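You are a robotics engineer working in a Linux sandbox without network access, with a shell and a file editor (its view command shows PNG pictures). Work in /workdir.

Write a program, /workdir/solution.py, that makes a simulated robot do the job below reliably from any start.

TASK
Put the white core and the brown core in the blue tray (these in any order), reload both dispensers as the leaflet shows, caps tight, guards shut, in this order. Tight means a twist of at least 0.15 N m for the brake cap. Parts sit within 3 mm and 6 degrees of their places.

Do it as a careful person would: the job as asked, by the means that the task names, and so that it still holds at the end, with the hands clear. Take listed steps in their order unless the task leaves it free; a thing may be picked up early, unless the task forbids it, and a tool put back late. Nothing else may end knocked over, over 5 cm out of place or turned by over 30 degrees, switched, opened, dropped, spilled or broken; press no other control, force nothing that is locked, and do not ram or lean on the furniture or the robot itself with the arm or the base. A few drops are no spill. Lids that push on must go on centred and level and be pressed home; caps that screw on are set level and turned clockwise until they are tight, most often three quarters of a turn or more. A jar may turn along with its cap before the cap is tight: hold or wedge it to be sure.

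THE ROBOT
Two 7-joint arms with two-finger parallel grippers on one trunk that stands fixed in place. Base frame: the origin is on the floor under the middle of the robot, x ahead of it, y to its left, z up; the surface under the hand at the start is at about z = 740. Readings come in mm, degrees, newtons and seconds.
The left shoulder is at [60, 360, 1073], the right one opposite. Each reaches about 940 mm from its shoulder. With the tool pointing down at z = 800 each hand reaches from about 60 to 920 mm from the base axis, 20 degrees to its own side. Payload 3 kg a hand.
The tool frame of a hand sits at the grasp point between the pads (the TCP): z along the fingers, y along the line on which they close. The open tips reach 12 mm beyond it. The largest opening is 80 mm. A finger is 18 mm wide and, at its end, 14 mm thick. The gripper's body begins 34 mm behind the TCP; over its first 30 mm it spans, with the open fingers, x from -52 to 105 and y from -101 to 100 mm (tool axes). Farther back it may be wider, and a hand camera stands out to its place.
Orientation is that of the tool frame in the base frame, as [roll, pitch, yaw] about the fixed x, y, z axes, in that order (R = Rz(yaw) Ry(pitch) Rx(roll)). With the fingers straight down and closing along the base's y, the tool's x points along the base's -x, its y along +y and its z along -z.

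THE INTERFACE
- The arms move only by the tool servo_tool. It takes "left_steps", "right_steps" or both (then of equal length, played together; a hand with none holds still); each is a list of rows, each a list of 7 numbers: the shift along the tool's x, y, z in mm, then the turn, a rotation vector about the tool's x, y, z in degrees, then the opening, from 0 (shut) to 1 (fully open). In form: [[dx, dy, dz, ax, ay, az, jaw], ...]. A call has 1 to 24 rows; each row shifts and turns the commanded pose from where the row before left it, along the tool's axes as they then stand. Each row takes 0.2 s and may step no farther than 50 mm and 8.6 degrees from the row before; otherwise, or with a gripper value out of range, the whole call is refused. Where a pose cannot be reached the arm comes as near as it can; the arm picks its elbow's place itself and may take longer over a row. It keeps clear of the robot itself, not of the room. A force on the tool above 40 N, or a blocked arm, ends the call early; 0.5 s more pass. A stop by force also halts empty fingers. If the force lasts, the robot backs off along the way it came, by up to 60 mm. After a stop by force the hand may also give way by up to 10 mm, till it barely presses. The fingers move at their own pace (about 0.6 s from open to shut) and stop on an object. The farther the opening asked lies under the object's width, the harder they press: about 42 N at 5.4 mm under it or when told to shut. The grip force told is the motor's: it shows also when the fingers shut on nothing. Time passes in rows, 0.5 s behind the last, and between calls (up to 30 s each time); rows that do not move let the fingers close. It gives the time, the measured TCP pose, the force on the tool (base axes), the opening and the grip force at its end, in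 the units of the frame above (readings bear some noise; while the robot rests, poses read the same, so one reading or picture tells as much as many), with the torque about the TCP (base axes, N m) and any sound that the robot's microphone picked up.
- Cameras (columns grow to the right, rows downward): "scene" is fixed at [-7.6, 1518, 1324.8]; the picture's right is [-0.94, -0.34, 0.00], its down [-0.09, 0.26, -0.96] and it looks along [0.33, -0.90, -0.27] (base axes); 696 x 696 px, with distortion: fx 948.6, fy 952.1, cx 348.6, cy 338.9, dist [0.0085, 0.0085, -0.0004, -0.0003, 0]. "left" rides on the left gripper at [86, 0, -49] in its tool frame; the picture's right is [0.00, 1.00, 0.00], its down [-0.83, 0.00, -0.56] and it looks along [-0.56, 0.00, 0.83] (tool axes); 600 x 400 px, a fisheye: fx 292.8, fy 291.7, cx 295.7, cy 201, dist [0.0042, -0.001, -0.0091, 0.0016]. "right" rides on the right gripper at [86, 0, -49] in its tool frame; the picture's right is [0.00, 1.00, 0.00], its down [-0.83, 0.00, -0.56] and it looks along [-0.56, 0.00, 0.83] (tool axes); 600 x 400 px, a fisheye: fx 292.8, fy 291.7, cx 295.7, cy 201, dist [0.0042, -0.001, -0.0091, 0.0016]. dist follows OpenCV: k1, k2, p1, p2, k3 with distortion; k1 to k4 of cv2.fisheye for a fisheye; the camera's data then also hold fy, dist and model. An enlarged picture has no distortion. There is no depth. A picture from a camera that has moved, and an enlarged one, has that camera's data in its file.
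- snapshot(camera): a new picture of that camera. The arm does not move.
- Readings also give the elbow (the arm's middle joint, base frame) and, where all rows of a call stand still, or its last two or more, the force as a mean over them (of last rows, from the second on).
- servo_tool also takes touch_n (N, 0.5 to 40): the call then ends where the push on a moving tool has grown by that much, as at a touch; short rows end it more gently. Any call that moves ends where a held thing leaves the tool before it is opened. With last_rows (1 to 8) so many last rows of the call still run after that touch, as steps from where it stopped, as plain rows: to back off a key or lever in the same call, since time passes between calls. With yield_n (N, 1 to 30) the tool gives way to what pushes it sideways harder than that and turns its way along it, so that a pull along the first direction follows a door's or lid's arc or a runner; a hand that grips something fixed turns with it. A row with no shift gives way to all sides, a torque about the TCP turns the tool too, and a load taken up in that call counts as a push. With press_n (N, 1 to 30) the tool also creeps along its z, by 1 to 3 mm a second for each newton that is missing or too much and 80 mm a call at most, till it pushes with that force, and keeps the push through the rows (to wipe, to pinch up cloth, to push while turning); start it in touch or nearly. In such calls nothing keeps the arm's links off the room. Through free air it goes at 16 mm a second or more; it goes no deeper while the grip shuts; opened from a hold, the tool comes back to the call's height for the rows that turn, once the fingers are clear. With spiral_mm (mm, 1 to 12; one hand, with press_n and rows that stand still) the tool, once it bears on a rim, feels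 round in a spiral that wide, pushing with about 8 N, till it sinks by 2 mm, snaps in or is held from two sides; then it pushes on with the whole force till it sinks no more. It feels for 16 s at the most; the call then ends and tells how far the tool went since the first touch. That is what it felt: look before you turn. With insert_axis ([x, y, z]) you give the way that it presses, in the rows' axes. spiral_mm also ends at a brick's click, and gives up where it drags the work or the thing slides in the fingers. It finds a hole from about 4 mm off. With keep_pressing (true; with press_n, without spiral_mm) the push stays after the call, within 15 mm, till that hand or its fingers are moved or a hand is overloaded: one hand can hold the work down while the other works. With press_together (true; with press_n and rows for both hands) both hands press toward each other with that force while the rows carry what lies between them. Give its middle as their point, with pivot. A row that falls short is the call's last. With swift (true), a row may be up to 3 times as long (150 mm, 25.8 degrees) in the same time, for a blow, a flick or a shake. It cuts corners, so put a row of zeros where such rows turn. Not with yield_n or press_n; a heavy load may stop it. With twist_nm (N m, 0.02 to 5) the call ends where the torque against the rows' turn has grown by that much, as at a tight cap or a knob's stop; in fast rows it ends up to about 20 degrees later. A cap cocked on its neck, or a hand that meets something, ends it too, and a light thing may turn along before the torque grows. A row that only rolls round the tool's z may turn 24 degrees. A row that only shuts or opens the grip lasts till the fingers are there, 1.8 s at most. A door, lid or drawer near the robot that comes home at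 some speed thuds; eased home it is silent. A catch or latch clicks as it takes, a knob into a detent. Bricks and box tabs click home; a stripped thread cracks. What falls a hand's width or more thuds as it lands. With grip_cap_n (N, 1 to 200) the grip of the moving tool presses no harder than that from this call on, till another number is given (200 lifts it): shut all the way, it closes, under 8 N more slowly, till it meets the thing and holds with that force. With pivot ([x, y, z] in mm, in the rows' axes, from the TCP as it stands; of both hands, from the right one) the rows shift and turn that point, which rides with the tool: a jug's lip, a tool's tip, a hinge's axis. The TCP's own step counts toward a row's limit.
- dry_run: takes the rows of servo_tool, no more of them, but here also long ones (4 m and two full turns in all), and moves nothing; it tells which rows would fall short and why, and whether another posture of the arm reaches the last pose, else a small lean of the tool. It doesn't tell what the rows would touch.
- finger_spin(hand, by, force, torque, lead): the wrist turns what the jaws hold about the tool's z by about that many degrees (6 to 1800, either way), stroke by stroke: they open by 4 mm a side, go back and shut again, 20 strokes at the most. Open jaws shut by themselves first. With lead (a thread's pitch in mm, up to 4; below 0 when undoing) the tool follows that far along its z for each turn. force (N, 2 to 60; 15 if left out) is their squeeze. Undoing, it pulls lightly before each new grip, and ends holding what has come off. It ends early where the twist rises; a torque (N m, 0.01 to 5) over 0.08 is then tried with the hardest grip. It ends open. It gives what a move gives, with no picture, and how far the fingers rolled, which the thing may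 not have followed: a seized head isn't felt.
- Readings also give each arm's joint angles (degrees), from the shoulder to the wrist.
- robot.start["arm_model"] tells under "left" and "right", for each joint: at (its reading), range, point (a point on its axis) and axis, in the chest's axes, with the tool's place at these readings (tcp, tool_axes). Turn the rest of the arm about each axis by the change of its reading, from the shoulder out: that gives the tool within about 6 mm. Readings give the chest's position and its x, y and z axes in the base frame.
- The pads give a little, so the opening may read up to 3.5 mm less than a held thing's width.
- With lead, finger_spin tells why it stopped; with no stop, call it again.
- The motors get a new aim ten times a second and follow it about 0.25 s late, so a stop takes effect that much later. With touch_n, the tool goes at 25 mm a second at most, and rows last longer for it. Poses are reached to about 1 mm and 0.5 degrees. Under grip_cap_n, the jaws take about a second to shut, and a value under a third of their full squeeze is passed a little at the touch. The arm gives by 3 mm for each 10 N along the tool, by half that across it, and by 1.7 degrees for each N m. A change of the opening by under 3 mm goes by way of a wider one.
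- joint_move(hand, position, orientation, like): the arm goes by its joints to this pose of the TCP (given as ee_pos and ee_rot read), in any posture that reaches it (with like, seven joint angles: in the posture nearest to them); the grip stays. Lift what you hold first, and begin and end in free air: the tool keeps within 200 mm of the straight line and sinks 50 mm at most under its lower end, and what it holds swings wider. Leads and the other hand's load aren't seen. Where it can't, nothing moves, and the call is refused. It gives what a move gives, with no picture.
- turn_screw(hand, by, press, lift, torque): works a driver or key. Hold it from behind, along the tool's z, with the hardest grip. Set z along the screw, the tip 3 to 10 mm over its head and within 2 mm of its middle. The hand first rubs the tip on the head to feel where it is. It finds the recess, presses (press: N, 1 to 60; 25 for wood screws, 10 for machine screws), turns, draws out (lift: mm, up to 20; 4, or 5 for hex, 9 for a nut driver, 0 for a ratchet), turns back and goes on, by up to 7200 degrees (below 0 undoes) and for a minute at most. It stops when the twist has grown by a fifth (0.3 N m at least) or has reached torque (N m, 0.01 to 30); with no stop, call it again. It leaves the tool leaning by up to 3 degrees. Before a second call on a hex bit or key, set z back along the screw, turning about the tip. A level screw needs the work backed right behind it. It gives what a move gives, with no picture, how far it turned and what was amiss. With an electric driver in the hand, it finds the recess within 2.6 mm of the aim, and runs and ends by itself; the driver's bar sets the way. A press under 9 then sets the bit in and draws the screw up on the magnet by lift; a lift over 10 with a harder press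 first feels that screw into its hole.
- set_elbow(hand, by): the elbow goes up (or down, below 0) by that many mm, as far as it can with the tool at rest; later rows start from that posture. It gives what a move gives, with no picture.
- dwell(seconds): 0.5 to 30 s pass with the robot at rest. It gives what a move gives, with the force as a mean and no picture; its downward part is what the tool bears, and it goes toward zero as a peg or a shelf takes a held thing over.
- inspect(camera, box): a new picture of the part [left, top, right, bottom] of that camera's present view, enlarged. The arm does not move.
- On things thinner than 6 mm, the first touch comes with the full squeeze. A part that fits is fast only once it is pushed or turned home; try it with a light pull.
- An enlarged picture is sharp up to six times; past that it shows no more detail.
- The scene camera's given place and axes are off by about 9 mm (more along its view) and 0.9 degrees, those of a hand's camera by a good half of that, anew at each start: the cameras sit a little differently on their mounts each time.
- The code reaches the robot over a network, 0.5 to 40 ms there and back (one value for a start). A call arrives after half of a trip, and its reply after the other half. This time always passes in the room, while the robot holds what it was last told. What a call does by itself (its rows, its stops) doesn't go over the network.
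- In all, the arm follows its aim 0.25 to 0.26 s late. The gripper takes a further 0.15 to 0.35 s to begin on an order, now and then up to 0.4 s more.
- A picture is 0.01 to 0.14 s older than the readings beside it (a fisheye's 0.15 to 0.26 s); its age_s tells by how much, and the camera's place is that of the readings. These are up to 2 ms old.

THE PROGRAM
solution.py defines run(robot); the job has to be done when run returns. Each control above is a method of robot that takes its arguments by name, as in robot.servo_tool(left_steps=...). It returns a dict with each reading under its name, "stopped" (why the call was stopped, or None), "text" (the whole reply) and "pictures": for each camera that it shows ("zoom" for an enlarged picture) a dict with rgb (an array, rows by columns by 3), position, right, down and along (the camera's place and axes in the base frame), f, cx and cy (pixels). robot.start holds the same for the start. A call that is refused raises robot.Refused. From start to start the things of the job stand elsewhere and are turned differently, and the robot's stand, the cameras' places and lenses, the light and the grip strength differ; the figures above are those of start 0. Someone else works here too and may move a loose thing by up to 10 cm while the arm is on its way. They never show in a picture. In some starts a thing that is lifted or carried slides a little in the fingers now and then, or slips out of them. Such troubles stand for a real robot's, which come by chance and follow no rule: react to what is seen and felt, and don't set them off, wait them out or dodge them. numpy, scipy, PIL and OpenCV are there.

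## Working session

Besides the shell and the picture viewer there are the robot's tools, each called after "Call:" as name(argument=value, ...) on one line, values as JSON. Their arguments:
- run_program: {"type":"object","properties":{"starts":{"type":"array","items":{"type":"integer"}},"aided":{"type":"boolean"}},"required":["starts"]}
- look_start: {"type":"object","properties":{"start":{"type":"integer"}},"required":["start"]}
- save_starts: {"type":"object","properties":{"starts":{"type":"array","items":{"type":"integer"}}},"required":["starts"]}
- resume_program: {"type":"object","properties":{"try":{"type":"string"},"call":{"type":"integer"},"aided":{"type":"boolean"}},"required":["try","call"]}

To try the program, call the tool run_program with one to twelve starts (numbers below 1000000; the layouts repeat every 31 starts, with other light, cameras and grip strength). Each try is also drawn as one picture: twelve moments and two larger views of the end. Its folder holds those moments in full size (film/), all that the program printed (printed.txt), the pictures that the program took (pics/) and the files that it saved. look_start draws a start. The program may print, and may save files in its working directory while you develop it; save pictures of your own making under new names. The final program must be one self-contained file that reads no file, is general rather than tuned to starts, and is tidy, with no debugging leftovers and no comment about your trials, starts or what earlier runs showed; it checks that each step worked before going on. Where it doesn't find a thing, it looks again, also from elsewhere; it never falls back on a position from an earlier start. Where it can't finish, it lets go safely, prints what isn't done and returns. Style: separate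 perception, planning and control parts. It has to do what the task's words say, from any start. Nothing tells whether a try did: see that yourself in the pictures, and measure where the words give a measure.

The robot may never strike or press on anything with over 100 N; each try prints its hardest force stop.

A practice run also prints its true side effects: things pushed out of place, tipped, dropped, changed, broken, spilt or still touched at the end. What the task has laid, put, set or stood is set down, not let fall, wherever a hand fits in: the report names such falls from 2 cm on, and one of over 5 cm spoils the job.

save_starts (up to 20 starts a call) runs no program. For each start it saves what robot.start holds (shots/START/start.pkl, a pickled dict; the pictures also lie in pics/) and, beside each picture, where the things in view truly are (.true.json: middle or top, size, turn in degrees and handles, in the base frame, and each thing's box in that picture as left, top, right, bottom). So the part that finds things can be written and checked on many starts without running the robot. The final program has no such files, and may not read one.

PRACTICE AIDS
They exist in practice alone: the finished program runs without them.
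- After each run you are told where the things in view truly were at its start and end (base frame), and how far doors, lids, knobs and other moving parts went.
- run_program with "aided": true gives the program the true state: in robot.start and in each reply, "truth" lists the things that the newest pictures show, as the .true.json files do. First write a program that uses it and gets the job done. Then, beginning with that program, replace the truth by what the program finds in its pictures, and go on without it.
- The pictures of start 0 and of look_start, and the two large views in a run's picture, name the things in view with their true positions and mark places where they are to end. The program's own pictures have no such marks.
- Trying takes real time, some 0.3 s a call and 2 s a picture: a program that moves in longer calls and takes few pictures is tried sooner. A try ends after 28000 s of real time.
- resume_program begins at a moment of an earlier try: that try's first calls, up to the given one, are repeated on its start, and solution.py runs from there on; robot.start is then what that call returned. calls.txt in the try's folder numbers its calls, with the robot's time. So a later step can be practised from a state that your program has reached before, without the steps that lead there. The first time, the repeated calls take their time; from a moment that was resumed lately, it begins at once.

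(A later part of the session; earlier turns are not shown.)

```bash
cd /workdir && ls && wc -l src/*.py && cat src/a_geometry.py src/b_parts.py
```

```text
cache
dev.py
ex.py
ex_base.py
mont.py
o1
o2
old
pics
prep.py
runs
shots
sim.py
solution.py
src
start0
t1.py
t10.py
t11.py
t2.py
t3.py
t4.py
t5.py
t6.py
t7.py
t8.py
t9.py
v
  133 src/a_geometry.py
  136 src/b_parts.py
  109 src/c_view.py
  131 src/d_edges.py
  110 src/e_looks.py
  271 src/f_find.py
  144 src/g_plan.py
  186 src/h_moves.py
  143 src/i_control.py
  364 src/j_work.py
 1727 total
"""Reload two hand tape dispensers as the leaflet shows.

Parts of this file: geometry and part models, perception, planning, control, the job.
Lengths are in mm and angles in degrees; a pose is a 4 x 4 matrix in the base frame.
"""
from functools import lru_cache, partial
from itertools import product

import cv2
import numpy as np
from scipy.optimize import least_squares
from scipy.spatial.transform import Rotation

# ======================================================================== geometry

UP = np.array([0.0, 0.0, 1.0])


class Trouble(Exception):
    """A step did not work out; it may be tried again."""


class Dropped(Trouble):
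    """The thing in the hand has left it."""


class Lost(Trouble):
    """There is no use in trying again."""


def rot(axis, degrees):
    return Rotation.from_euler(axis, degrees, degrees=True).as_matrix()


def rotvec(R):
    return Rotation.from_matrix(R).as_rotvec(degrees=True)


def from_rotvec(v):
    return Rotation.from_rotvec(v, degrees=True).as_matrix()


def pose(p=(0, 0, 0), R=None):
    T = np.eye(4)
    T[:3, 3] = p
    if R is not None:
        T[:3, :3] = R
    return T


def flat(x, y, z, yaw=0.0):
    """Pose of a thing that stands upright."""
    return pose((x, y, z), rot("z", yaw))


def shifted(T, shift):
    return pose(T[:3, 3] + shift, T[:3, :3])


def inv(T):
    return pose(-T[:3, :3].T @ T[:3, 3], T[:3, :3].T)


def apply(T, points):
    return np.asarray(points, float) @ T[:3, :3].T + T[:3, 3]


def unit(v):
    v = np.asarray(v, float)
    return v / np.maximum(np.linalg.norm(v, axis=-1, keepdims=True), 1e-9)


def wrap(degrees):
    return (degrees + 180.0) % 360.0 - 180.0


def heading(degrees):
    a = np.radians(degrees)
    return np.stack([np.cos(a), np.sin(a), np.zeros_like(a)], axis=-1)


def bearing(v):
    return float(np.degrees(np.arctan2(v[1], v[0])))


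def yaw_of(T):
    return bearing(T[:3, 0])


def angle_between(a, b):
    return float(np.degrees(np.arccos(np.clip(unit(a) @ unit(b), -1, 1))))


def tilt_of(T):
    return angle_between(T[:3, 2], UP)


def gap_xy(a, b):
    return float(np.linalg.norm(np.asarray(a)[:2] - np.asarray(b)[:2]))


def turn_between(a, b):
    """The smallest rotation that takes direction a to direction b."""
    return from_rotvec(unit(np.cross(a, b)) * angle_between(a, b))


def pointing_down(yaw, lean=0.0):
    """Tool axes with the fingers down. At yaw 0 the camera is on the robot's side; lean raises it."""
    return rot("z", yaw) @ np.diag([-1.0, 1.0, -1.0]) @ rot("y", lean)


def tool_yaw(T):
    return bearing(T[:3, 1]) - 90.0


def raised(T, height):
    return shifted(T, UP * height)


def ring(radius, z, count=48, start=0.0, end=360.0, centre=(0, 0)):
    a = np.linspace(start, end, count, endpoint=(end - start) < 360)
    return heading(a) * radius + [centre[0], centre[1], z]


def prism(outline, z0, z1):
    outline = np.asarray(outline, float)[:, :2]
    return np.vstack([np.c_[outline, np.full(len(outline), z)] for z in (z0, z1)])


def rectangle(length, width, centre=(0, 0), yaw=0.0):
    corners = np.array([[1, 1, 0], [-1, 1, 0], [-1, -1, 0], [1, -1, 0]]) * [length / 2, width / 2, 0]
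    return apply(flat(centre[0], centre[1], 0, yaw), corners)[:, :2]



# ======================================================================== the parts
# A solid is the vertex array of a convex block; a part is a list of solids in its own frame,
# whose origin is the middle of its foot.


def disc(radius, z0, z1, centre=(0, 0)):
    return prism(ring(radius, 0, 24 if radius < 20 else 60, centre=centre), z0, z1)


def strip(one_side, other_side, z0, z1):
    """Blocks that fill the space between two lines of equally many points."""
    a, b = np.asarray(one_side, float), np.asarray(other_side, float)
    return [prism([a[i], a[i + 1], b[i + 1], b[i]], z0, z1) for i in range(len(a) - 1)]


def band(inner, outer, z0, z1, start=0.0, end=359.99):
    count = int((end - start) / 15) + 2
    return strip(ring(inner, 0, count, start, end), ring(outer, 0, count, start, end), z0, z1)


def box(x, y, z):
    return prism([(x[0], y[0]), (x[1], y[0]), (x[1], y[1]), (x[0], y[1])], *z)


TABLE_Z = 740.0

# The board's frame is that of the right-hand nest, on the board's top, with x toward the leaflet.
BOARD_THICKNESS = 12.2
BOARD_SLAB = box((-55, 145), (-152, 264), (-BOARD_THICKNESS, 0))
NEST_Y = {"teal": 0.0, "orange": 190.0}
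NEST_DOT, NEST_DOT_RADIUS = (114.9, 47.95), 15.9
NEST_STOPS = ([apply(flat(0, 0, 0, a), np.vstack([box((44.6, 53), (-8, 8), (0, 0))[:4],
                                                  box((46.5, 53), (-8, 8), (7.5, 7.5))[:4]]))
               for a in (70, 145, -145, -70)]
              + [np.vstack([disc(4.4, 0, 6.7, peg), ring(3.1, 8.9, 24, centre=peg)])
                 for peg in ((103.4, 17.2), (109.9, -32.7))])
BOARD_STOPS = [stop + [0, y, 0] for y in NEST_Y.values() for stop in NEST_STOPS]
LEAFLET = [box((146 + 4 * i, 345), (-165, 268), (-BOARD_THICKNESS, 7.0 * i)) for i in range(38)]
RACK = box((-192, -92), (-146, -102), (-BOARD_THICKNESS, 1.8))
RACK_PINS = [disc(2.5, 0, 15, (x, -124)) for x in (-170, -114)]
TABLE_TOP = box((-243, 340), (-465, 568), (-BOARD_THICKNESS, -BOARD_THICKNESS))
WALL_X, SILL_X, SILL_Z = 340.0, 280.0, 285.0

# A dispenser's frame is in the middle of its hub, with x toward the blade.
SEAT_Z = 12.0
HUB_TOP, CAP_SEAT, STUD_TOP = 46.0, 50.3, 61.0
PIN, PIN_TOP = (86.8, 3.6), 46.0
HINGE = (92.0, -21.2)
PLATE_X = (25, 35, 42, 52, 60, 68, 80, 89, 93, 105, 119)
PLATE = [disc(43.9, 0, 3.7)] + strip(
    np.c_[PLATE_X, (35, 28.3, 23.2, 19.6, 16.8, 15.6, 16.5, 17.1, 16.0, 7.1, -0.3)],
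    np.c_[PLATE_X, (-33, -29.7, -27.9, -26.3, -25.4, -24.7, -23.7, -25.3, -26.3, -27, -24)], 0, 3.7)
HUB = [s for a in (0, 180) for s in band(33.7, 36.9, 0, 44.6, a - 52, a + 52)]
NOSE = prism([(132.3, -9), (120.5, -3), (104.5, -19.5), (104.7, -26.5), (116.3, -26.5)], 0, 50)
FITTINGS = [disc(7, 0, 46.6), disc(3, 0, STUD_TOP), disc(3, 0, PIN_TOP, PIN), disc(8, 5, 51, HINGE)]

# The guard in the frame of its hinge, as it stands at GUARD_OPEN degrees; at 0 it is home.
GUARD_OPEN, GUARD_TOP = 70.0, 49.5
GUARD_FACE = np.array([(13, 3.2), (10.6, -33.8), (7.7, -68.8), (6.3, -78.8), (4.3, -88.8), (1.2, -98.8),
                       (-3.7, -108.8), (-9, -116.3), (-14.5, -122.8)])
GUARD = strip(GUARD_FACE, GUARD_FACE - [2.2, 0], SEAT_Z, GUARD_TOP)

CORE_INNER, CORE_OUTER, CORE_HEIGHT = 37.8, 42.5, 36.0
ROLL_INNER, ROLL_OUTER, ROLL_HEIGHT = 38.1, 60.0, 35.0
ROLLER_RADIUS, ROLLER_HEIGHT = 8.5, 36.0
END_OVER_END = pose(UP * ROLLER_HEIGHT, rot("x", 180))
CAP_RADIUS, KNOB_RADIUS, CAP_HEIGHT = 43.0, 15.0, 23.0
TRAY_SIZE, TRAY_HEIGHT, TRAY_FLOOR = (215.0, 115.0), 29.5, 4.0
TRAY_OUTSIDE = np.vstack([ring(9, z, 4, a, a + 90, corner) for size, z in (((188, 89), 0), ((197, 97), TRAY_HEIGHT))
                          for a, corner in zip((0, 90, 180, 270), rectangle(*size))])

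SOLIDS = {
    "dispenser": PLATE + HUB + [NOSE] + FITTINGS,
    "core": band(CORE_INNER, CORE_OUTER, 0, CORE_HEIGHT),
    "roll": band(ROLL_INNER, ROLL_OUTER, 0, ROLL_HEIGHT),
    "roller": [disc(ROLLER_RADIUS, 0, ROLLER_HEIGHT)],
    "cap": [disc(CAP_RADIUS, 0, 3), disc(KNOB_RADIUS, 0, CAP_HEIGHT)],
    "tray": strip(rectangle(*TRAY_SIZE)[[0, 1, 2, 3, 0]],
                  rectangle(205, 105)[[0, 1, 2, 3, 0]], 0, TRAY_HEIGHT),
}


def guard_frame(angle):
    return flat(*HINGE, 0, angle - GUARD_OPEN)


class Thing:
    """A loose part: its kind and colour, and its pose once it has been seen."""

    def __init__(self, colour, kind, T=None):
        self.colour, self.kind, self.pose = colour, kind, T
        self.guard = GUARD_OPEN if kind == "dispenser" else None
        self.base = None  # the dispenser or tray that carries it
        self.held = self.done = False
        self.last_seen = None

    def __str__(self):
        return f"the {self.colour} {self.kind}"

    def guard_solids(self, T):
        return [] if self.guard is None else [apply(T @ guard_frame(self.guard), s) for s in GUARD]

    def solids(self, T=None):
        """In the base frame, for the thing where it is or at pose T."""
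        T = self.pose if T is None else T
        return [apply(T, s) for s in SOLIDS[self.kind]] + self.guard_solids(T)

    def middle(self, T=None):
        centre = {"dispenser": (42, -5, 25), "cap": (0, 0, 10)}.get(self.kind, (0, 0, 18))
        return apply(self.pose if T is None else T, centre)

    @property
    def round(self):
        return self.kind not in ("dispenser", "tray")

    @property
    def radius(self):
        return {"dispenser": 95, "core": 48, "roll": 65, "roller": 22, "cap": 46, "tray": 125}[self.kind]


# The hand in the tool frame. The camera's axes are right, down and along its view.
TIP = 12.0
FULL_OPENING = 80.0
CAMERA_MOUNT = pose((86, 0, -49), rot("y", -34.23) @ rot("z", 90))


def hand_boxes(opening):
    """(x range, y range, z range) of the blocks of the hand and wrist."""
    finger = [((-9, 9), (0, 14.2), (-6, TIP)), ((-9.5, 9.5), (5, 19.5), (-14, -6)),
              ((-10, 10), (9, 25.5), (-35, -14))]
    fingers = [(x, sorted(side * (np.array(y) + opening / 2)), z) for x, y, z in finger for side in (1, -1)]
    return fingers + [((-20, 20), (-101, 101), (-112, -34.6)), ((-53, -20), (-18, 18), (-82, -45)),
                      ((70, 108), (-13, 13), (-82, -49)), ((20, 70), (-13, 13), (-112, -75)),
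                      ((-45, 45), (-45, 45), (-125, -105)), ((-80, 80), (-80, 80), (-260, -125))]
```

```bash
cd /workdir && cat src/c_view.py src/d_edges.py src/e_looks.py
```

```text
# ======================================================================== perception: pictures


class View:
    """A hand camera's picture, with the tool's pose, the camera's pose on the tool and the fingers' opening."""

    def __init__(self, picture, tool, mount, opening):
        self.rgb = np.asarray(picture["rgb"])
        self.f, self.cx, self.cy = picture["f"], picture["cx"], picture["cy"]
        self.fy = picture.get("fy", self.f)
        self.fisheye = np.asarray(picture["dist"], float) if picture.get("model") == "fisheye" else None
        self.tool, self.pose = tool, tool @ mount
        self.smooth = cv2.GaussianBlur(self.rgb.astype(np.float32), (0, 0), 0.7)
        self.free_range = self.range_to_hand(opening)

    @property
    def eye(self):
        return self.pose[:3, 3]

    def project(self, points, camera=None):
        """Pixel places of base-frame points."""
        q = apply(inv(self.pose if camera is None else camera), points)
        if self.fisheye is None:
            scale = 1.0 / np.maximum(q[..., 2], 1.0)
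        else:
            r = np.maximum(np.hypot(q[..., 0], q[..., 1]), 1e-9)
            t = np.arctan2(r, q[..., 2])
            scale = t * (1 + sum(k * t ** (2 * i + 2) for i, k in enumerate(self.fisheye))) / r
        return np.stack([self.cx + self.f * q[..., 0] * scale, self.cy + self.fy * q[..., 1] * scale], -1)

    def rays(self, pixels):
        xy = (np.asarray(pixels, float) - [self.cx, self.cy]) / [self.f, self.fy]
        if self.fisheye is None:
            d = np.concatenate([xy, np.ones_like(xy[..., :1])], -1)
        else:
            r = np.maximum(np.linalg.norm(xy, axis=-1, keepdims=True), 1e-9)
            t = r
            for _ in range(5):
                t = r / (1 + sum(k * t ** (2 * i + 2) for i, k in enumerate(self.fisheye)))
            d = np.concatenate([xy / r * np.sin(t), np.cos(t)], -1)
        return unit(d) @ self.pose[:3, :3].T

    def range_to_hand(self, opening):
        """For every fourth pixel, how far the camera sees before it meets its own hand."""
        h, w = self.rgb.shape[:2]
        pixels = np.dstack(np.meshgrid(np.arange(1.5, w + 2, 4), np.arange(1.5, h + 2, 4)))
        rays = self.rays(pixels)
        direction, origin = rays @ self.tool[:3, :3] + 1e-9, apply(inv(self.tool), self.eye)
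        free = np.full(pixels.shape[:2], np.inf)
        for block in hand_boxes(opening)[:7]:
            meets = (np.array(block) + [-2.0, 2.0] - origin[:, None]) / direction[..., None]
            enters, leaves = meets.min(-1).max(-1), meets.max(-1).min(-1)
            free = np.where((enters < leaves) & (enters > 0), np.minimum(free, enters), free)
        if self.fisheye is not None:
            free[np.hypot(pixels[..., 0] - self.cx, pixels[..., 1] - self.cy) > 1.03 * w / 2] = 0
        return free

    def shows(self, points, margin=2):
        """Which points lie in the picture and are not behind the hand."""
        h, w = self.rgb.shape[:2]
        offset = np.asarray(points, float) - self.eye
        u, v = np.moveaxis(self.project(points), -1, 0)
        inside = (u >= margin) & (u < w - 1 - margin) & (v >= margin) & (v < h - 1 - margin)
        free = self.free_range[np.clip(v, 0, h - 1).astype(int) // 4, np.clip(u, 0, w - 1).astype(int) // 4]
        return inside & (offset @ self.pose[:3, 2] > 1) & (np.linalg.norm(offset, axis=-1) < free)

    def pixel_size(self, point):
        """How many mm a pixel spans there."""
        return float(np.linalg.norm(point - self.eye) / self.f)

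    def mask(self, solids):
        """The pixels that these base-frame solids cover."""
        covered = np.zeros(self.rgb.shape[:2], np.uint8)
        for solid in solids:
            if ((solid - self.eye) @ self.pose[:3, 2]).min() > 5:
                corners = np.clip(self.project(solid), -4000, 4000) * 8
                cv2.fillConvexPoly(covered, cv2.convexHull(corners.astype(np.int32)), 1, shift=3)
        return covered

    def sample(self, pixels, image=None):
        grid = np.asarray(pixels, np.float32)
        return cv2.remap(self.smooth if image is None else image, grid[..., 0], grid[..., 1],
                         cv2.INTER_LINEAR, borderMode=cv2.BORDER_REPLICATE)


class Grid:
    """Square cells over a part of the table: rows run along x, columns along y."""

    def __init__(self, low, high, step):
        self.low, self.step = np.asarray(low, float)[:2], step
        self.shape = tuple(np.ceil((np.asarray(high)[:2] - self.low) / step).astype(int) + 1)

    def points(self, z):
        rows, columns = np.indices(self.shape)
        return self.place(rows, columns, np.full(self.shape, float(z)))

    def place(self, row, column, z):
        return np.stack([self.low[0] + row * self.step, self.low[1] + column * self.step, z], -1)

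    def cells(self, points):
        """Row and column indices of base-frame points."""
        index = np.rint((np.asarray(points)[..., :2] - self.low) / self.step).astype(int)
        return tuple(np.moveaxis(np.clip(index, 0, np.array(self.shape) - 1), -1, 0))

    def fill(self, image, solid, value):
        """Paint the cells under a convex solid."""
        corners = (solid[:, :2] - self.low)[:, ::-1] / self.step * 8
        cv2.fillConvexPoly(image, cv2.convexHull(np.rint(corners).astype(np.int32)), value, shift=3)

# ======================================================================== perception: fitting edges
# A model is a function (pose, view) -> list of Edges. Edge points are in the thing's own frame and
# run counterclockwise round the side that `cue` rates higher; with no cue any change of colour counts.
# Where `inside` is given, it has to accept the colour on that side.


class Edges:
    def __init__(self, points, ahead, cue=None, inside=None):
        self.points, self.ahead, self.cue, self.inside = points, ahead, cue, inside

    def only(self, keep):
        return Edges(self.points[keep], self.ahead[keep], self.cue, self.inside)


def arc(radius, z, cue=None, start=0.0, end=360.0, centre=(0, 0), hole=False):
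    count = int(max(16, radius * 2.5) * (end - start) / 360) + 2
    turn = -0.5 if hole else 0.5
    return Edges(ring(radius, z, count, start, end, centre),
                 ring(radius, z, count, start + turn, end + turn, centre), cue)


def loop(corners, cue=None, spacing=2.0):
    """Points at even steps along a closed line."""
    corners = np.vstack([corners, corners[:1]])
    travelled = np.r_[0, np.cumsum(np.linalg.norm(np.diff(corners, axis=0), axis=1))]
    stations = np.arange(spacing / 2, travelled[-1], spacing)
    side = np.searchsorted(travelled, stations) - 1
    along = unit(corners[side + 1] - corners[side])
    points = corners[side] + along * (stations - travelled[side])[:, None]
    return Edges(points, points + 0.2 * along, cue)


def across(view, T, edges):
    """Pixel places of edge points, and the unit steps along the edge and out of it."""
    at = view.project(apply(T, edges.points))
    along = unit(view.project(apply(T, edges.ahead)) - at)
    return at, along, np.stack([-along[:, 1], along[:, 0]], -1)


def silhouette(solids, T, view, cue=None, inside=None, spacing=2.0):
    """The outline of a group of solids."""
    rims = []
    for solid in solids:
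        pixels = view.project(apply(T, solid)).astype(np.float32)
        rims.append(loop(solid[cv2.convexHull(pixels, clockwise=True, returnPoints=False)[:, 0]], spacing=spacing))
    edges = Edges(np.vstack([r.points for r in rims]), np.vstack([r.ahead for r in rims]), cue, inside)
    at, _, outward = across(view, T, edges)
    covered = view.mask([apply(T, s) for s in solids])
    return edges.only(view.sample((at + 2.5 * outward)[None], covered)[0] == 0)


def find_edges(view, T, edges, reach, least=6.0):
    """Search across the drawn edges, `reach` pixels each way: (points, pixels, normals, number tried)."""
    edges = edges.only(view.shows(apply(T, edges.points), 4))
    points = edges.points
    a, along, normal = across(view, T, edges)
    if not len(a):
        return points, a, a, 0
    s = np.arange(-reach - 2, reach + 2.01, 0.5)
    line = a[:, None] + s[None, :, None] * normal[:, None]
    profile = sum(view.sample(line + k * along[:, None]) for k in (-1.5, 0, 1.5)) / 3
    if edges.cue is None:
        step = np.linalg.norm(profile[:, :-4] - profile[:, 4:], axis=-1) / np.sqrt(3)
    else:
        value = edges.cue(profile)
        step = value[:, :-4] - value[:, 4:]
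    if edges.inside is not None:
        step = step * edges.inside(view.sample(line - 2.5 * normal[:, None]))[:, 2:-2]
    s = s[2:-2]
    left, mid, right = step[:, :-2], step[:, 1:-1], step[:, 2:]
    peaks = np.where((mid >= left) & (mid > right) & (mid > least), np.sqrt(np.maximum(mid, 0)), 0)
    best = np.argmax(peaks * np.exp(-(s[1:-1] / (1.5 * reach)) ** 2), 1)
    i = np.arange(len(a))
    bend = np.minimum(left[i, best] - 2 * mid[i, best] + right[i, best], -1e-6)
    offset = s[1:-1][best] + 0.25 * (left[i, best] - right[i, best]) / bend
    found = peaks[i, best] > 0
    return points[found], (a + offset[:, None] * normal)[found], normal[found], len(a)


class Fit:
    """Result of a fit: parameters, the share of drawn edge points that met an edge, and how many did."""

    def __init__(self, x, share, count):
        self.x, self.share, self.count, self.pose = x, share, count, None


def fit_edges(views, model, place, slack, reaches, camera=None):
    """Fit parameters x, which start at zero and are held loosely to it within `slack`.

    place(x) is the thing's pose; camera(x, view), if given, is the pose of a view's camera.
    """
    slack = np.asarray(slack, float)
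    x = np.zeros(len(slack))
    for reach in reaches:
        matches, tried = [], 0
        for view in views:
            if camera is not None:
                view.pose = camera(x, view)
            found = [find_edges(view, place(x), edges, reach) for edges in model(place(x), view)]
            tried += sum(f[3] for f in found)
            matches.append([view] + [np.vstack([f[k] for f in found]) for k in range(3)])

        def misses(y):
            T = place(y)
            return np.concatenate([((v.project(apply(T, p), camera and camera(y, v)) - u) * n).sum(1)
                                   for v, p, u, n in matches])

        if sum(len(m[1]) for m in matches) < 12:
            return Fit(x, 0.0, 0)
        x = least_squares(lambda y: np.r_[misses(y), y / slack], x, loss="cauchy", x_scale=slack,
                          f_scale=max(0.6, reach / 5), max_nfev=25).x
    count = int((np.abs(misses(x)) < 1.3).sum())
    return Fit(x, count / max(tried, 1), count)


def fit_pose(views, model, guess, slack, reaches=(14, 8, 4, 3), frame=None):
    """Refine a pose. slack: how far it may be off along and about the axes of `frame`; 0 fixes it."""
    slack = np.asarray(slack, float)
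    free = slack > 0
    frame = pose(guess[:3, 3]) if frame is None else frame
    local = inv(frame) @ guess

    def place(x):
        full = np.zeros(6)
        full[free] = x
        return frame @ pose(full[:3], from_rotvec(full[3:])) @ local

    fit = fit_edges(views, model, place, slack[free], reaches)
    fit.pose = place(fit.x)
    return fit


# ======================================================================== perception: how the parts look


def darkness(rgb):
    return -rgb.mean(-1)


def paleness(rgb):
    return rgb.min(-1)


def channels(red, green, blue):
    return lambda rgb: rgb @ np.array([red, green, blue], np.float32)


# What rises at a part's edge, from whatever may lie behind it to the part.
TINT = {"orange": channels(0.7, -0.7, 0), "teal": channels(-0.7, 0.35, 0.35), "purple": channels(0, -0.7, 0.7),
        "blue": channels(-0.7, 0, 0.7), "red": channels(0.7, -0.7, 0), "yellow": channels(0.35, 0.35, -0.7),
        "grey": paleness, "black": channels(0.42, -1.84, 0.42)}

# Hue, its spread and the least saturation.
HUES = {"orange": (17, 10, 0.5), "teal": (176, 14, 0.3), "purple": (250, 18, 0.3), "blue": (218, 14, 0.25),
        "red": (5, 9, 0.3), "yellow": (48, 9, 0.45), "brown": (32, 12, 0.25)}


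def ramp(value, zero_at, one_at):
    return np.clip((value - zero_at) / (one_at - zero_at), 0, 1)


def likeness(rgb, colour):
    """How well pixels show a colour, from 0 to 1."""
    hue, saturation, value = np.moveaxis(cv2.cvtColor(rgb.astype(np.float32), cv2.COLOR_RGB2HSV), -1, 0)
    if colour == "black":
        green, warm = (channels(*mix)(rgb) / (rgb.mean(-1) + 20) for mix in ((-0.5, 1, -0.5), (1, 0, -1)))
        return ramp(green, 0.11, 0.03) * ramp(np.abs(warm), 0.6, 0.4) * ramp(value, 125, 45)
    if colour in ("white", "grey"):
        return ramp(saturation, 0.28, 0.18) * ramp(value, 50, 110)
    middle, spread, least = HUES[colour]
    return np.exp(-(wrap(hue - middle) / spread) ** 2) * ramp(saturation, least, least + 0.15)


def board_edges(T, view):
    dots = [arc(NEST_DOT_RADIUS, 0, TINT[colour], centre=np.add(NEST_DOT, (0, y))) for colour, y in NEST_Y.items()]
    return dots + [silhouette(BOARD_STOPS, T, view, darkness)]


def part_edges(thing, T, view):
    cue = TINT.get(thing.colour)
    if thing.kind == "core":
        return [arc(CORE_OUTER, CORE_HEIGHT), arc(CORE_INNER, CORE_HEIGHT, hole=True)]
    if thing.kind == "roll":
        return [silhouette([disc(ROLL_OUTER, 0, ROLL_HEIGHT)], T, view, cue), arc(ROLL_INNER, ROLL_HEIGHT, hole=True)]
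    if thing.kind == "cap":
        return [silhouette(SOLIDS["cap"], T, view, cue), arc(KNOB_RADIUS, CAP_HEIGHT)]
    if thing.kind == "tray":
        return [silhouette([TRAY_OUTSIDE], T, view, cue, spacing=4.0)]
    if thing.kind == "roller":
        return [silhouette(SOLIDS["roller"], T, view, cue, lambda rgb: ramp(likeness(rgb, "black"), 0.1, 0.4), 1.0)]
    return [silhouette(PLATE + HUB + [NOSE], T, view, cue)]


def guard_edges(T, view):
    return [silhouette(GUARD, T, view, TINT["purple"])]


def uncovered(model, covers):
    """An edge model less what lies against these base-frame solids."""
    masks = {}

    def visible(T, view):
        if view not in masks:
            masks[view] = cv2.dilate(view.mask(covers), np.ones((5, 5), np.uint8))
        return [edges.only(view.sample(view.project(apply(T, edges.points))[None], masks[view])[0] == 0)
                for edges in model(T, view) if len(edges.points)]

    return visible


def patch(xs, ys, z):
    return np.array([(x, y, z) for x in xs for y in ys], float)


def rings(radii, z, count=24):
    return np.vstack([ring(radius, z, count) for radius in radii])


class Pattern:
    """Points that show a part's colour from above, points beside it that do not, and the turns that differ."""

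    def __init__(self, inside, outside, yaws=(0,), resting=np.eye(4)):
        self.inside, self.outside, self.yaws, self.resting = inside, outside, yaws, resting


ON_ITS_SIDE = pose((-ROLLER_HEIGHT / 2, 0, ROLLER_RADIUS), rot("y", 90))
PATTERNS = {
    "dispenser": [Pattern(np.vstack([rings((14, 28), 12, 12), patch(range(52, 81, 7), (-16, -5, 6), 4),
                                     patch((95, 102), (-2, 4), 4), patch((115, 119), (-16, -12), 50)]),
                          np.vstack([ring(58, 0, 16, 50, 310), patch(range(60, 121, 12), (-42, 32), 0)]),
                          range(0, 360, 6))],
    "core": [Pattern(ring(40.2, CORE_HEIGHT), rings((31, 50), CORE_HEIGHT))],
    "roll": [Pattern(rings((50, 56), ROLL_HEIGHT), rings((25, 70), ROLL_HEIGHT))],
    "cap": [Pattern(rings((24, 37), 3), ring(52, 3))],
    "tray": [Pattern(patch(range(-100, 101, 10), range(-50, 51, 10), 15),
                     loop(prism(rectangle(245, 145), 15, 15)[:4], spacing=8).points, range(0, 180, 5))],
    "roller": [Pattern(np.vstack([ring(4, z, 6) for z in (8, 18, 28)]), ring(20, 18)),
               Pattern(patch(range(-14, 15, 4), (-5, 0, 5), 10),
                       loop(prism(rectangle(50, 30), 10, 10)[:4], spacing=4).points, range(0, 180, 15), ON_ITS_SIDE)],
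}
```

```bash
cd /workdir && cat src/f_find.py
```

```text
# ======================================================================== perception: finding things

ENOUGH, CLEAR = 0.45, 0.8  # shares of a thing's edges that are seen where a fit draws them
LYING = 35.0  # a roller tilted more than this lies on its side


class Scene:
    """What is known of the table: the board's pose and the loose things."""

    def __init__(self, board):
        self.board = board
        self.dispensers = [Thing(colour, "dispenser") for colour in NEST_Y]
        self.cores = [Thing(colour, "core") for colour in ("white", "brown")]
        self.rolls = [Thing(colour, "roll") for colour in ("red", "yellow")]
        self.caps = [Thing("grey", "cap") for _ in NEST_Y]
        self.rollers = [Thing("black", "roller") for _ in NEST_Y]
        self.tray = Thing("blue", "tray")
        self.things = self.dispensers + self.cores + self.rolls + [self.tray] + self.caps + self.rollers

    @property
    def table_z(self):
        return self.board[2, 3] - BOARD_THICKNESS

    def nest(self, colour):
        return self.board @ flat(0, NEST_Y[colour], 0)

    def fixed(self, solids):
        return [apply(self.board, solid) for solid in solids]

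    def over(self, block, points, inset=0.0):
        """Which points lie over a block of the bench."""
        local = apply(inv(self.board), points)[..., :2]
        return np.all((local > block.min(0)[:2] + inset) & (local < block.max(0)[:2] - inset), axis=-1)

    def ground(self, points):
        """The height of the table, the board or the rack under these points."""
        rise = np.select([self.over(block, points) for block in (BOARD_SLAB, RACK)],
                         [BOARD_THICKNESS, np.ptp(RACK[:, 2])])
        return self.table_z + rise

    def others(self, thing):
        return [t for t in self.things if t is not thing and t.pose is not None]

    def move(self, thing, T):
        """Note a thing's pose; what it carries goes with it."""
        if thing.pose is not None:
            for rider in self.others(thing):
                if rider.base is thing:
                    rider.pose = T @ inv(thing.pose) @ rider.pose
        thing.pose, thing.last_seen = T, thing.middle(T)

    def covers(self, thing, T):
        """Solids that may hide a thing at this pose: all but those that it stands on or in."""
        hiding = [t for t in self.others(thing) if gap_xy(t.middle(), T[:3, 3]) < t.radius + thing.radius + 80
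                  and not (t.middle()[2] < thing.middle(T)[2] + 8 and t.pose[2, 3] < T[2, 3] - 3)]
        return [solid for t in hiding for solid in t.solids()] + thing.guard_solids(T)


def dark_spots(rgb, size):
    """How much darker than its surroundings each cell is, from 0 to 1."""
    grey = rgb.mean(-1)
    return 1 - grey / (cv2.morphologyEx(grey, cv2.MORPH_CLOSE, np.ones((size, size), np.uint8)) + 5)


def match(evidence, grid, inside, outside, yaws):
    """Slide a pattern of points over a map: per cell the best mean inside less mean outside, and its yaw."""
    half = int(np.linalg.norm(np.vstack([inside, outside])[:, :2], axis=1).max() / grid.step) + 2
    small = Grid((-half * grid.step,) * 2, (half * grid.step,) * 2, grid.step)
    best, best_yaw = np.full(grid.shape, -np.inf), np.zeros(grid.shape)
    for yaw in yaws:
        kernel = np.zeros((2 * half + 1,) * 2, np.float32)
        for points, weight in ((inside, 1.0), (outside, -1.0)):
            np.add.at(kernel, small.cells(apply(flat(0, 0, 0, yaw), points)), weight / len(points))
        score = cv2.filter2D(evidence.astype(np.float32), -1, kernel, borderType=cv2.BORDER_CONSTANT)
        best_yaw[score > best] = yaw
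        best = np.maximum(best, score)
    return best, best_yaw


def peaks(score, yaws, grid, z, count, apart):
    """The best few separate places in a score map, as (score, pose)."""
    score, found = score.astype(np.float32), []
    for _ in range(count):
        row, column = np.unravel_index(np.argmax(score), score.shape)
        found.append((float(score[row, column]), flat(*grid.place(row, column, z), yaws[row, column])))
        cv2.circle(score, (int(column), int(row)), int(apart / grid.step), -1.0, -1)
    return found


def find_board(views):
    """The board's rough pose from the dark stops of its nests, or None."""
    grid, z = Grid((350, -450), (1000, 450), 2.0), TABLE_Z + BOARD_THICKNESS
    stops = np.array([stop.mean(0) for stop in BOARD_STOPS])
    around = np.vstack([ring(17, 0, 8, centre=stop) for stop in stops])
    plane, fits = grid.points(z + 4), []
    for view in views:
        evidence = cv2.GaussianBlur(dark_spots(view.sample(view.project(plane)), 13) * view.shows(plane), (0, 0), 1.0)
        for _, guess in peaks(*match(evidence, grid, stops, around, np.arange(-30, 30.1, 1.5)), grid, z, 3, 20):
            fits.append(fit_pose([view], board_edges, guess, (8, 8, 4, 0, 0, 3), (5, 3, 3)))
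    best = max(fits, key=lambda fit: fit.count)
    return best.pose if best.count > 100 and best.share > 0.4 else None


def calibrate(views_by_hand, board):
    """Fit the board's pose and each camera's place on its hand together: (fit, camera mounts)."""
    slot = {id(view): 4 + 6 * i for i, views in enumerate(views_by_hand) for view in views}

    def mount(x, i):
        return CAMERA_MOUNT @ pose(x[i:i + 3], from_rotvec(x[i + 3:i + 6]))

    def place(x):
        return flat(board[0, 3] + x[0], board[1, 3] + x[1], TABLE_Z + BOARD_THICKNESS + x[2], yaw_of(board) + x[3])

    views = sum(views_by_hand, [])
    fit = fit_edges(views, board_edges, place, [10, 10, 1.0, 3] + [5, 5, 8, 0.7, 0.7, 0.7] * len(views_by_hand),
                    (12, 9, 6, 4, 3, 3), lambda x, view: view.tool @ mount(x, slot[id(view)]))
    fit.pose = place(fit.x)
    return fit, [mount(fit.x, 4 + 6 * i) for i in range(len(views_by_hand))]
def best_views(views, thing, T, count=3):
    """The views that show a thing at this pose nearest and most fully."""
    middle = thing.middle(T)
    around = ring(0.8 * thing.radius, middle[2], 12, centre=middle)
    worth = [view.shows(around).mean() ** 2 / view.pixel_size(middle) for view in views]
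    return [views[i] for i in np.argsort(worth)[::-1][:count] if worth[i] > 0] or views[:1]


def colour_share(views, thing, T):
    points = apply(T, PATTERNS[thing.kind][0].inside)
    shown = [likeness(view.sample(view.project(points)[None]), thing.colour)[0][view.shows(points)] for view in views]
    return float(np.mean(np.concatenate(shown))) if sum(map(len, shown)) else 0.0


def fit_thing(scene, thing, views, guess, slack, reaches, frame=None):
    """Fit a thing's pose; the fit's share is cut where little is seen or the colour is not the thing's."""
    model = uncovered(partial(part_edges, thing), scene.covers(thing, guess))
    fit = fit_pose(views, model, guess, slack, reaches, pose(thing.middle(guess)) if frame is None else frame)
    fit.share *= ramp(fit.count, 0, 30) * ramp(colour_share(views, thing, fit.pose), 0.15, 0.35)
    if thing.kind == "roller" and tilt_of(fit.pose) > 90:
        fit.pose = fit.pose @ END_OVER_END
    return fit


def best_of(fits):
    """The first clear one of these fits, or else the best."""
    best = Fit(None, 0.0, 0)
    for fit in fits:
        best = max(best, fit, key=lambda f: f.share)
        if best.share > CLEAR:
            break
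    return best


def fit_resting(scene, thing, views, guess):
    """Fit a thing that keeps its height and its tilt."""
    lying = tilt_of(guess) > LYING
    slack = (8, 8, 0, 0, 0, 0 if thing.round and not lying else 10)
    starts = [(0, (5, 3, 3)), (0, (12, 7, 4, 3))] + lying * [(-5, (5, 3, 3)), (5, (5, 3, 3))]
    return best_of(fit_thing(scene, thing, views, shifted(guess, along * guess[:3, 2] * [1, 1, 0]), slack, reaches)
                   for along, reaches in starts)


def fit_settled(scene, thing, views, guess):
    """Fit a thing that should rest as guessed but may have come to lie askew."""
    resting = fit_resting(scene, thing, views, guess)
    if resting.share > CLEAR or resting.share < 0.1:
        return resting
    askew = best_of(fit_thing(scene, thing, views, resting.pose, (8, 8, 5, 6, 6, 6), reaches)
                    for reaches in ((5, 4, 3), (12, 8, 6, 4, 3)))
    return askew if askew.share > resting.share + 0.12 else resting


def fit_in_hand(scene, thing, view):
    """Fit a thing between the pads, where it can have slid and swung."""
    slack = (4, 0.6, 3, 1, 4, 0 if thing.round else 4)
    reaches = [round(mm / view.pixel_size(view.tool[:3, 3])) + 2 for mm in (4, 2.5, 1.2, 0.6, 0.4)]
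    return best_of(fit_thing(scene, thing, [view], shifted(thing.pose, view.tool[:3, :3] @ slide), slack, reaches,
                             view.tool) for slide in ((0, 0, 0), (0, 0, 6), (6, 0, 0), (-6, 0, 0), (0, 0, -6)))


def guard_angle(dispenser, views):
    """How far a dispenser's guard stands open, or None if the views do not show it."""
    face = np.vstack([np.c_[GUARD_FACE[1:], np.full(len(GUARD_FACE) - 1, z)] for z in (25, 35, 45)])
    maps = [likeness(view.smooth, "purple").astype(np.float32) for view in views]

    def purple(angle):
        points = apply(dispenser.pose @ guard_frame(angle), face)
        return np.mean([view.sample(view.project(points)[None], m)[0] * view.shows(points)
                        for view, m in zip(views, maps)])

    rough = max(np.arange(0.0, 111), key=purple)
    if purple(rough) < 0.08:
        return None
    fit = fit_pose(views, guard_edges, dispenser.pose @ guard_frame(rough), (0, 0, 0, 0, 0, 4), (8, 5, 3))
    return rough + (fit.x[0] if fit.count > 20 else 0.0)


def colour_map(scene, thing, views, grid, height):
    """Where the pictures show a thing's colour at this height over the ground, outside of known things."""
    points = grid.points(0)
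    points[..., 2] = scene.ground(points) + height
    known = [solid for t in scene.others(thing) for solid in t.solids()] + scene.fixed(BOARD_STOPS)
    total, weights = np.zeros(grid.shape), np.zeros(grid.shape)
    for view in views:
        pixels, sight = view.project(points), view.eye - points
        steepness = 2 if thing.kind == "roller" else 8
        weight = view.shows(points) * unit(sight)[..., 2] ** steepness * (300 / np.linalg.norm(sight, axis=-1)) ** 2
        weight *= view.sample(pixels, view.mask(known)) == 0
        total += weight * view.sample(pixels, likeness(view.smooth, thing.colour).astype(np.float32))
        weights += weight
    return total / (weights + 0.02) * ~scene.over(LEAFLET[0], points)


def guesses(scene, thing, views):
    """Rough poses at which a thing may be."""
    corners = apply(scene.board, TABLE_TOP)
    grid = Grid(corners.min(0) - 60, corners.max(0) + 60, 2.0)
    on_table = scene.over(TABLE_TOP, grid.points(0))
    found = [raised(d.pose, SEAT_Z) for d in scene.dispensers if d.pose is not None and thing.kind == "core"]
    for pattern in PATTERNS[thing.kind]:
        evidence = colour_map(scene, thing, views, grid, np.median(pattern.inside[:, 2]))
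        score, yaws = match(evidence, grid, pattern.inside, pattern.outside, pattern.yaws)
        best = peaks(score * on_table, yaws, grid, 0, 4, 0.6 * thing.radius + 10)
        found += [raised(T, scene.ground(T[:3, 3])) @ pattern.resting
                  for value, T in best if value > max(0.06, best[0][0] / 2)]
    return found


def find_thing(scene, thing, views):
    """A thing's pose anywhere in these views, or None."""
    fit = fit_settled if len(views) > 1 else fit_resting
    best = best_of(fit(scene, thing, best_views(views, thing, guess, 4), guess)
                   for guess in guesses(scene, thing, views))
    return best.pose if best.share > ENOUGH else None


def in_plain_view(views, thing):
    middle = thing.middle()
    around = ring(thing.radius, middle[2], 12, centre=middle)
    return any(view.shows(around).all() and unit(view.eye - middle)[2] > 0.6 for view in views)


def update_scene(scene, views, wanted=(), settling=False):
    """Check the things that these views show, and follow those that have moved.

    A wanted thing that the views do not bear out loses its pose; any other keeps it.
    """
    strayed = {}
    for thing in scene.things:
        if thing.held or thing.pose is None or not (thing in wanted or in_plain_view(views, thing)):
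            continue
        fitter = fit_settled if settling and thing in wanted else fit_resting
        fit = fitter(scene, thing, best_views(views, thing, thing.pose), thing.pose)
        if fit.share < ENOUGH:
            if thing in wanted or not thing.done:
                strayed[thing] = thing.pose
        elif thing in wanted or (fit.share > CLEAR and gap_xy(thing.middle(fit.pose), thing.middle()) > 3):
            scene.move(thing, fit.pose)
    for thing in strayed:
        thing.pose = None
    for thing in scene.things:
        if thing in strayed or (thing.pose is None and thing in wanted):
            found = find_thing(scene, thing, views)
            thing.pose = None if found is None and thing in wanted else strayed.get(thing)
            if found is not None:
                scene.move(thing, found)
    for dispenser in scene.dispensers:
        if dispenser.pose is not None and not dispenser.held and in_plain_view(views, dispenser):
            angle = guard_angle(dispenser, best_views(views, dispenser, dispenser.pose))
            dispenser.guard = dispenser.guard if angle is None else angle
```

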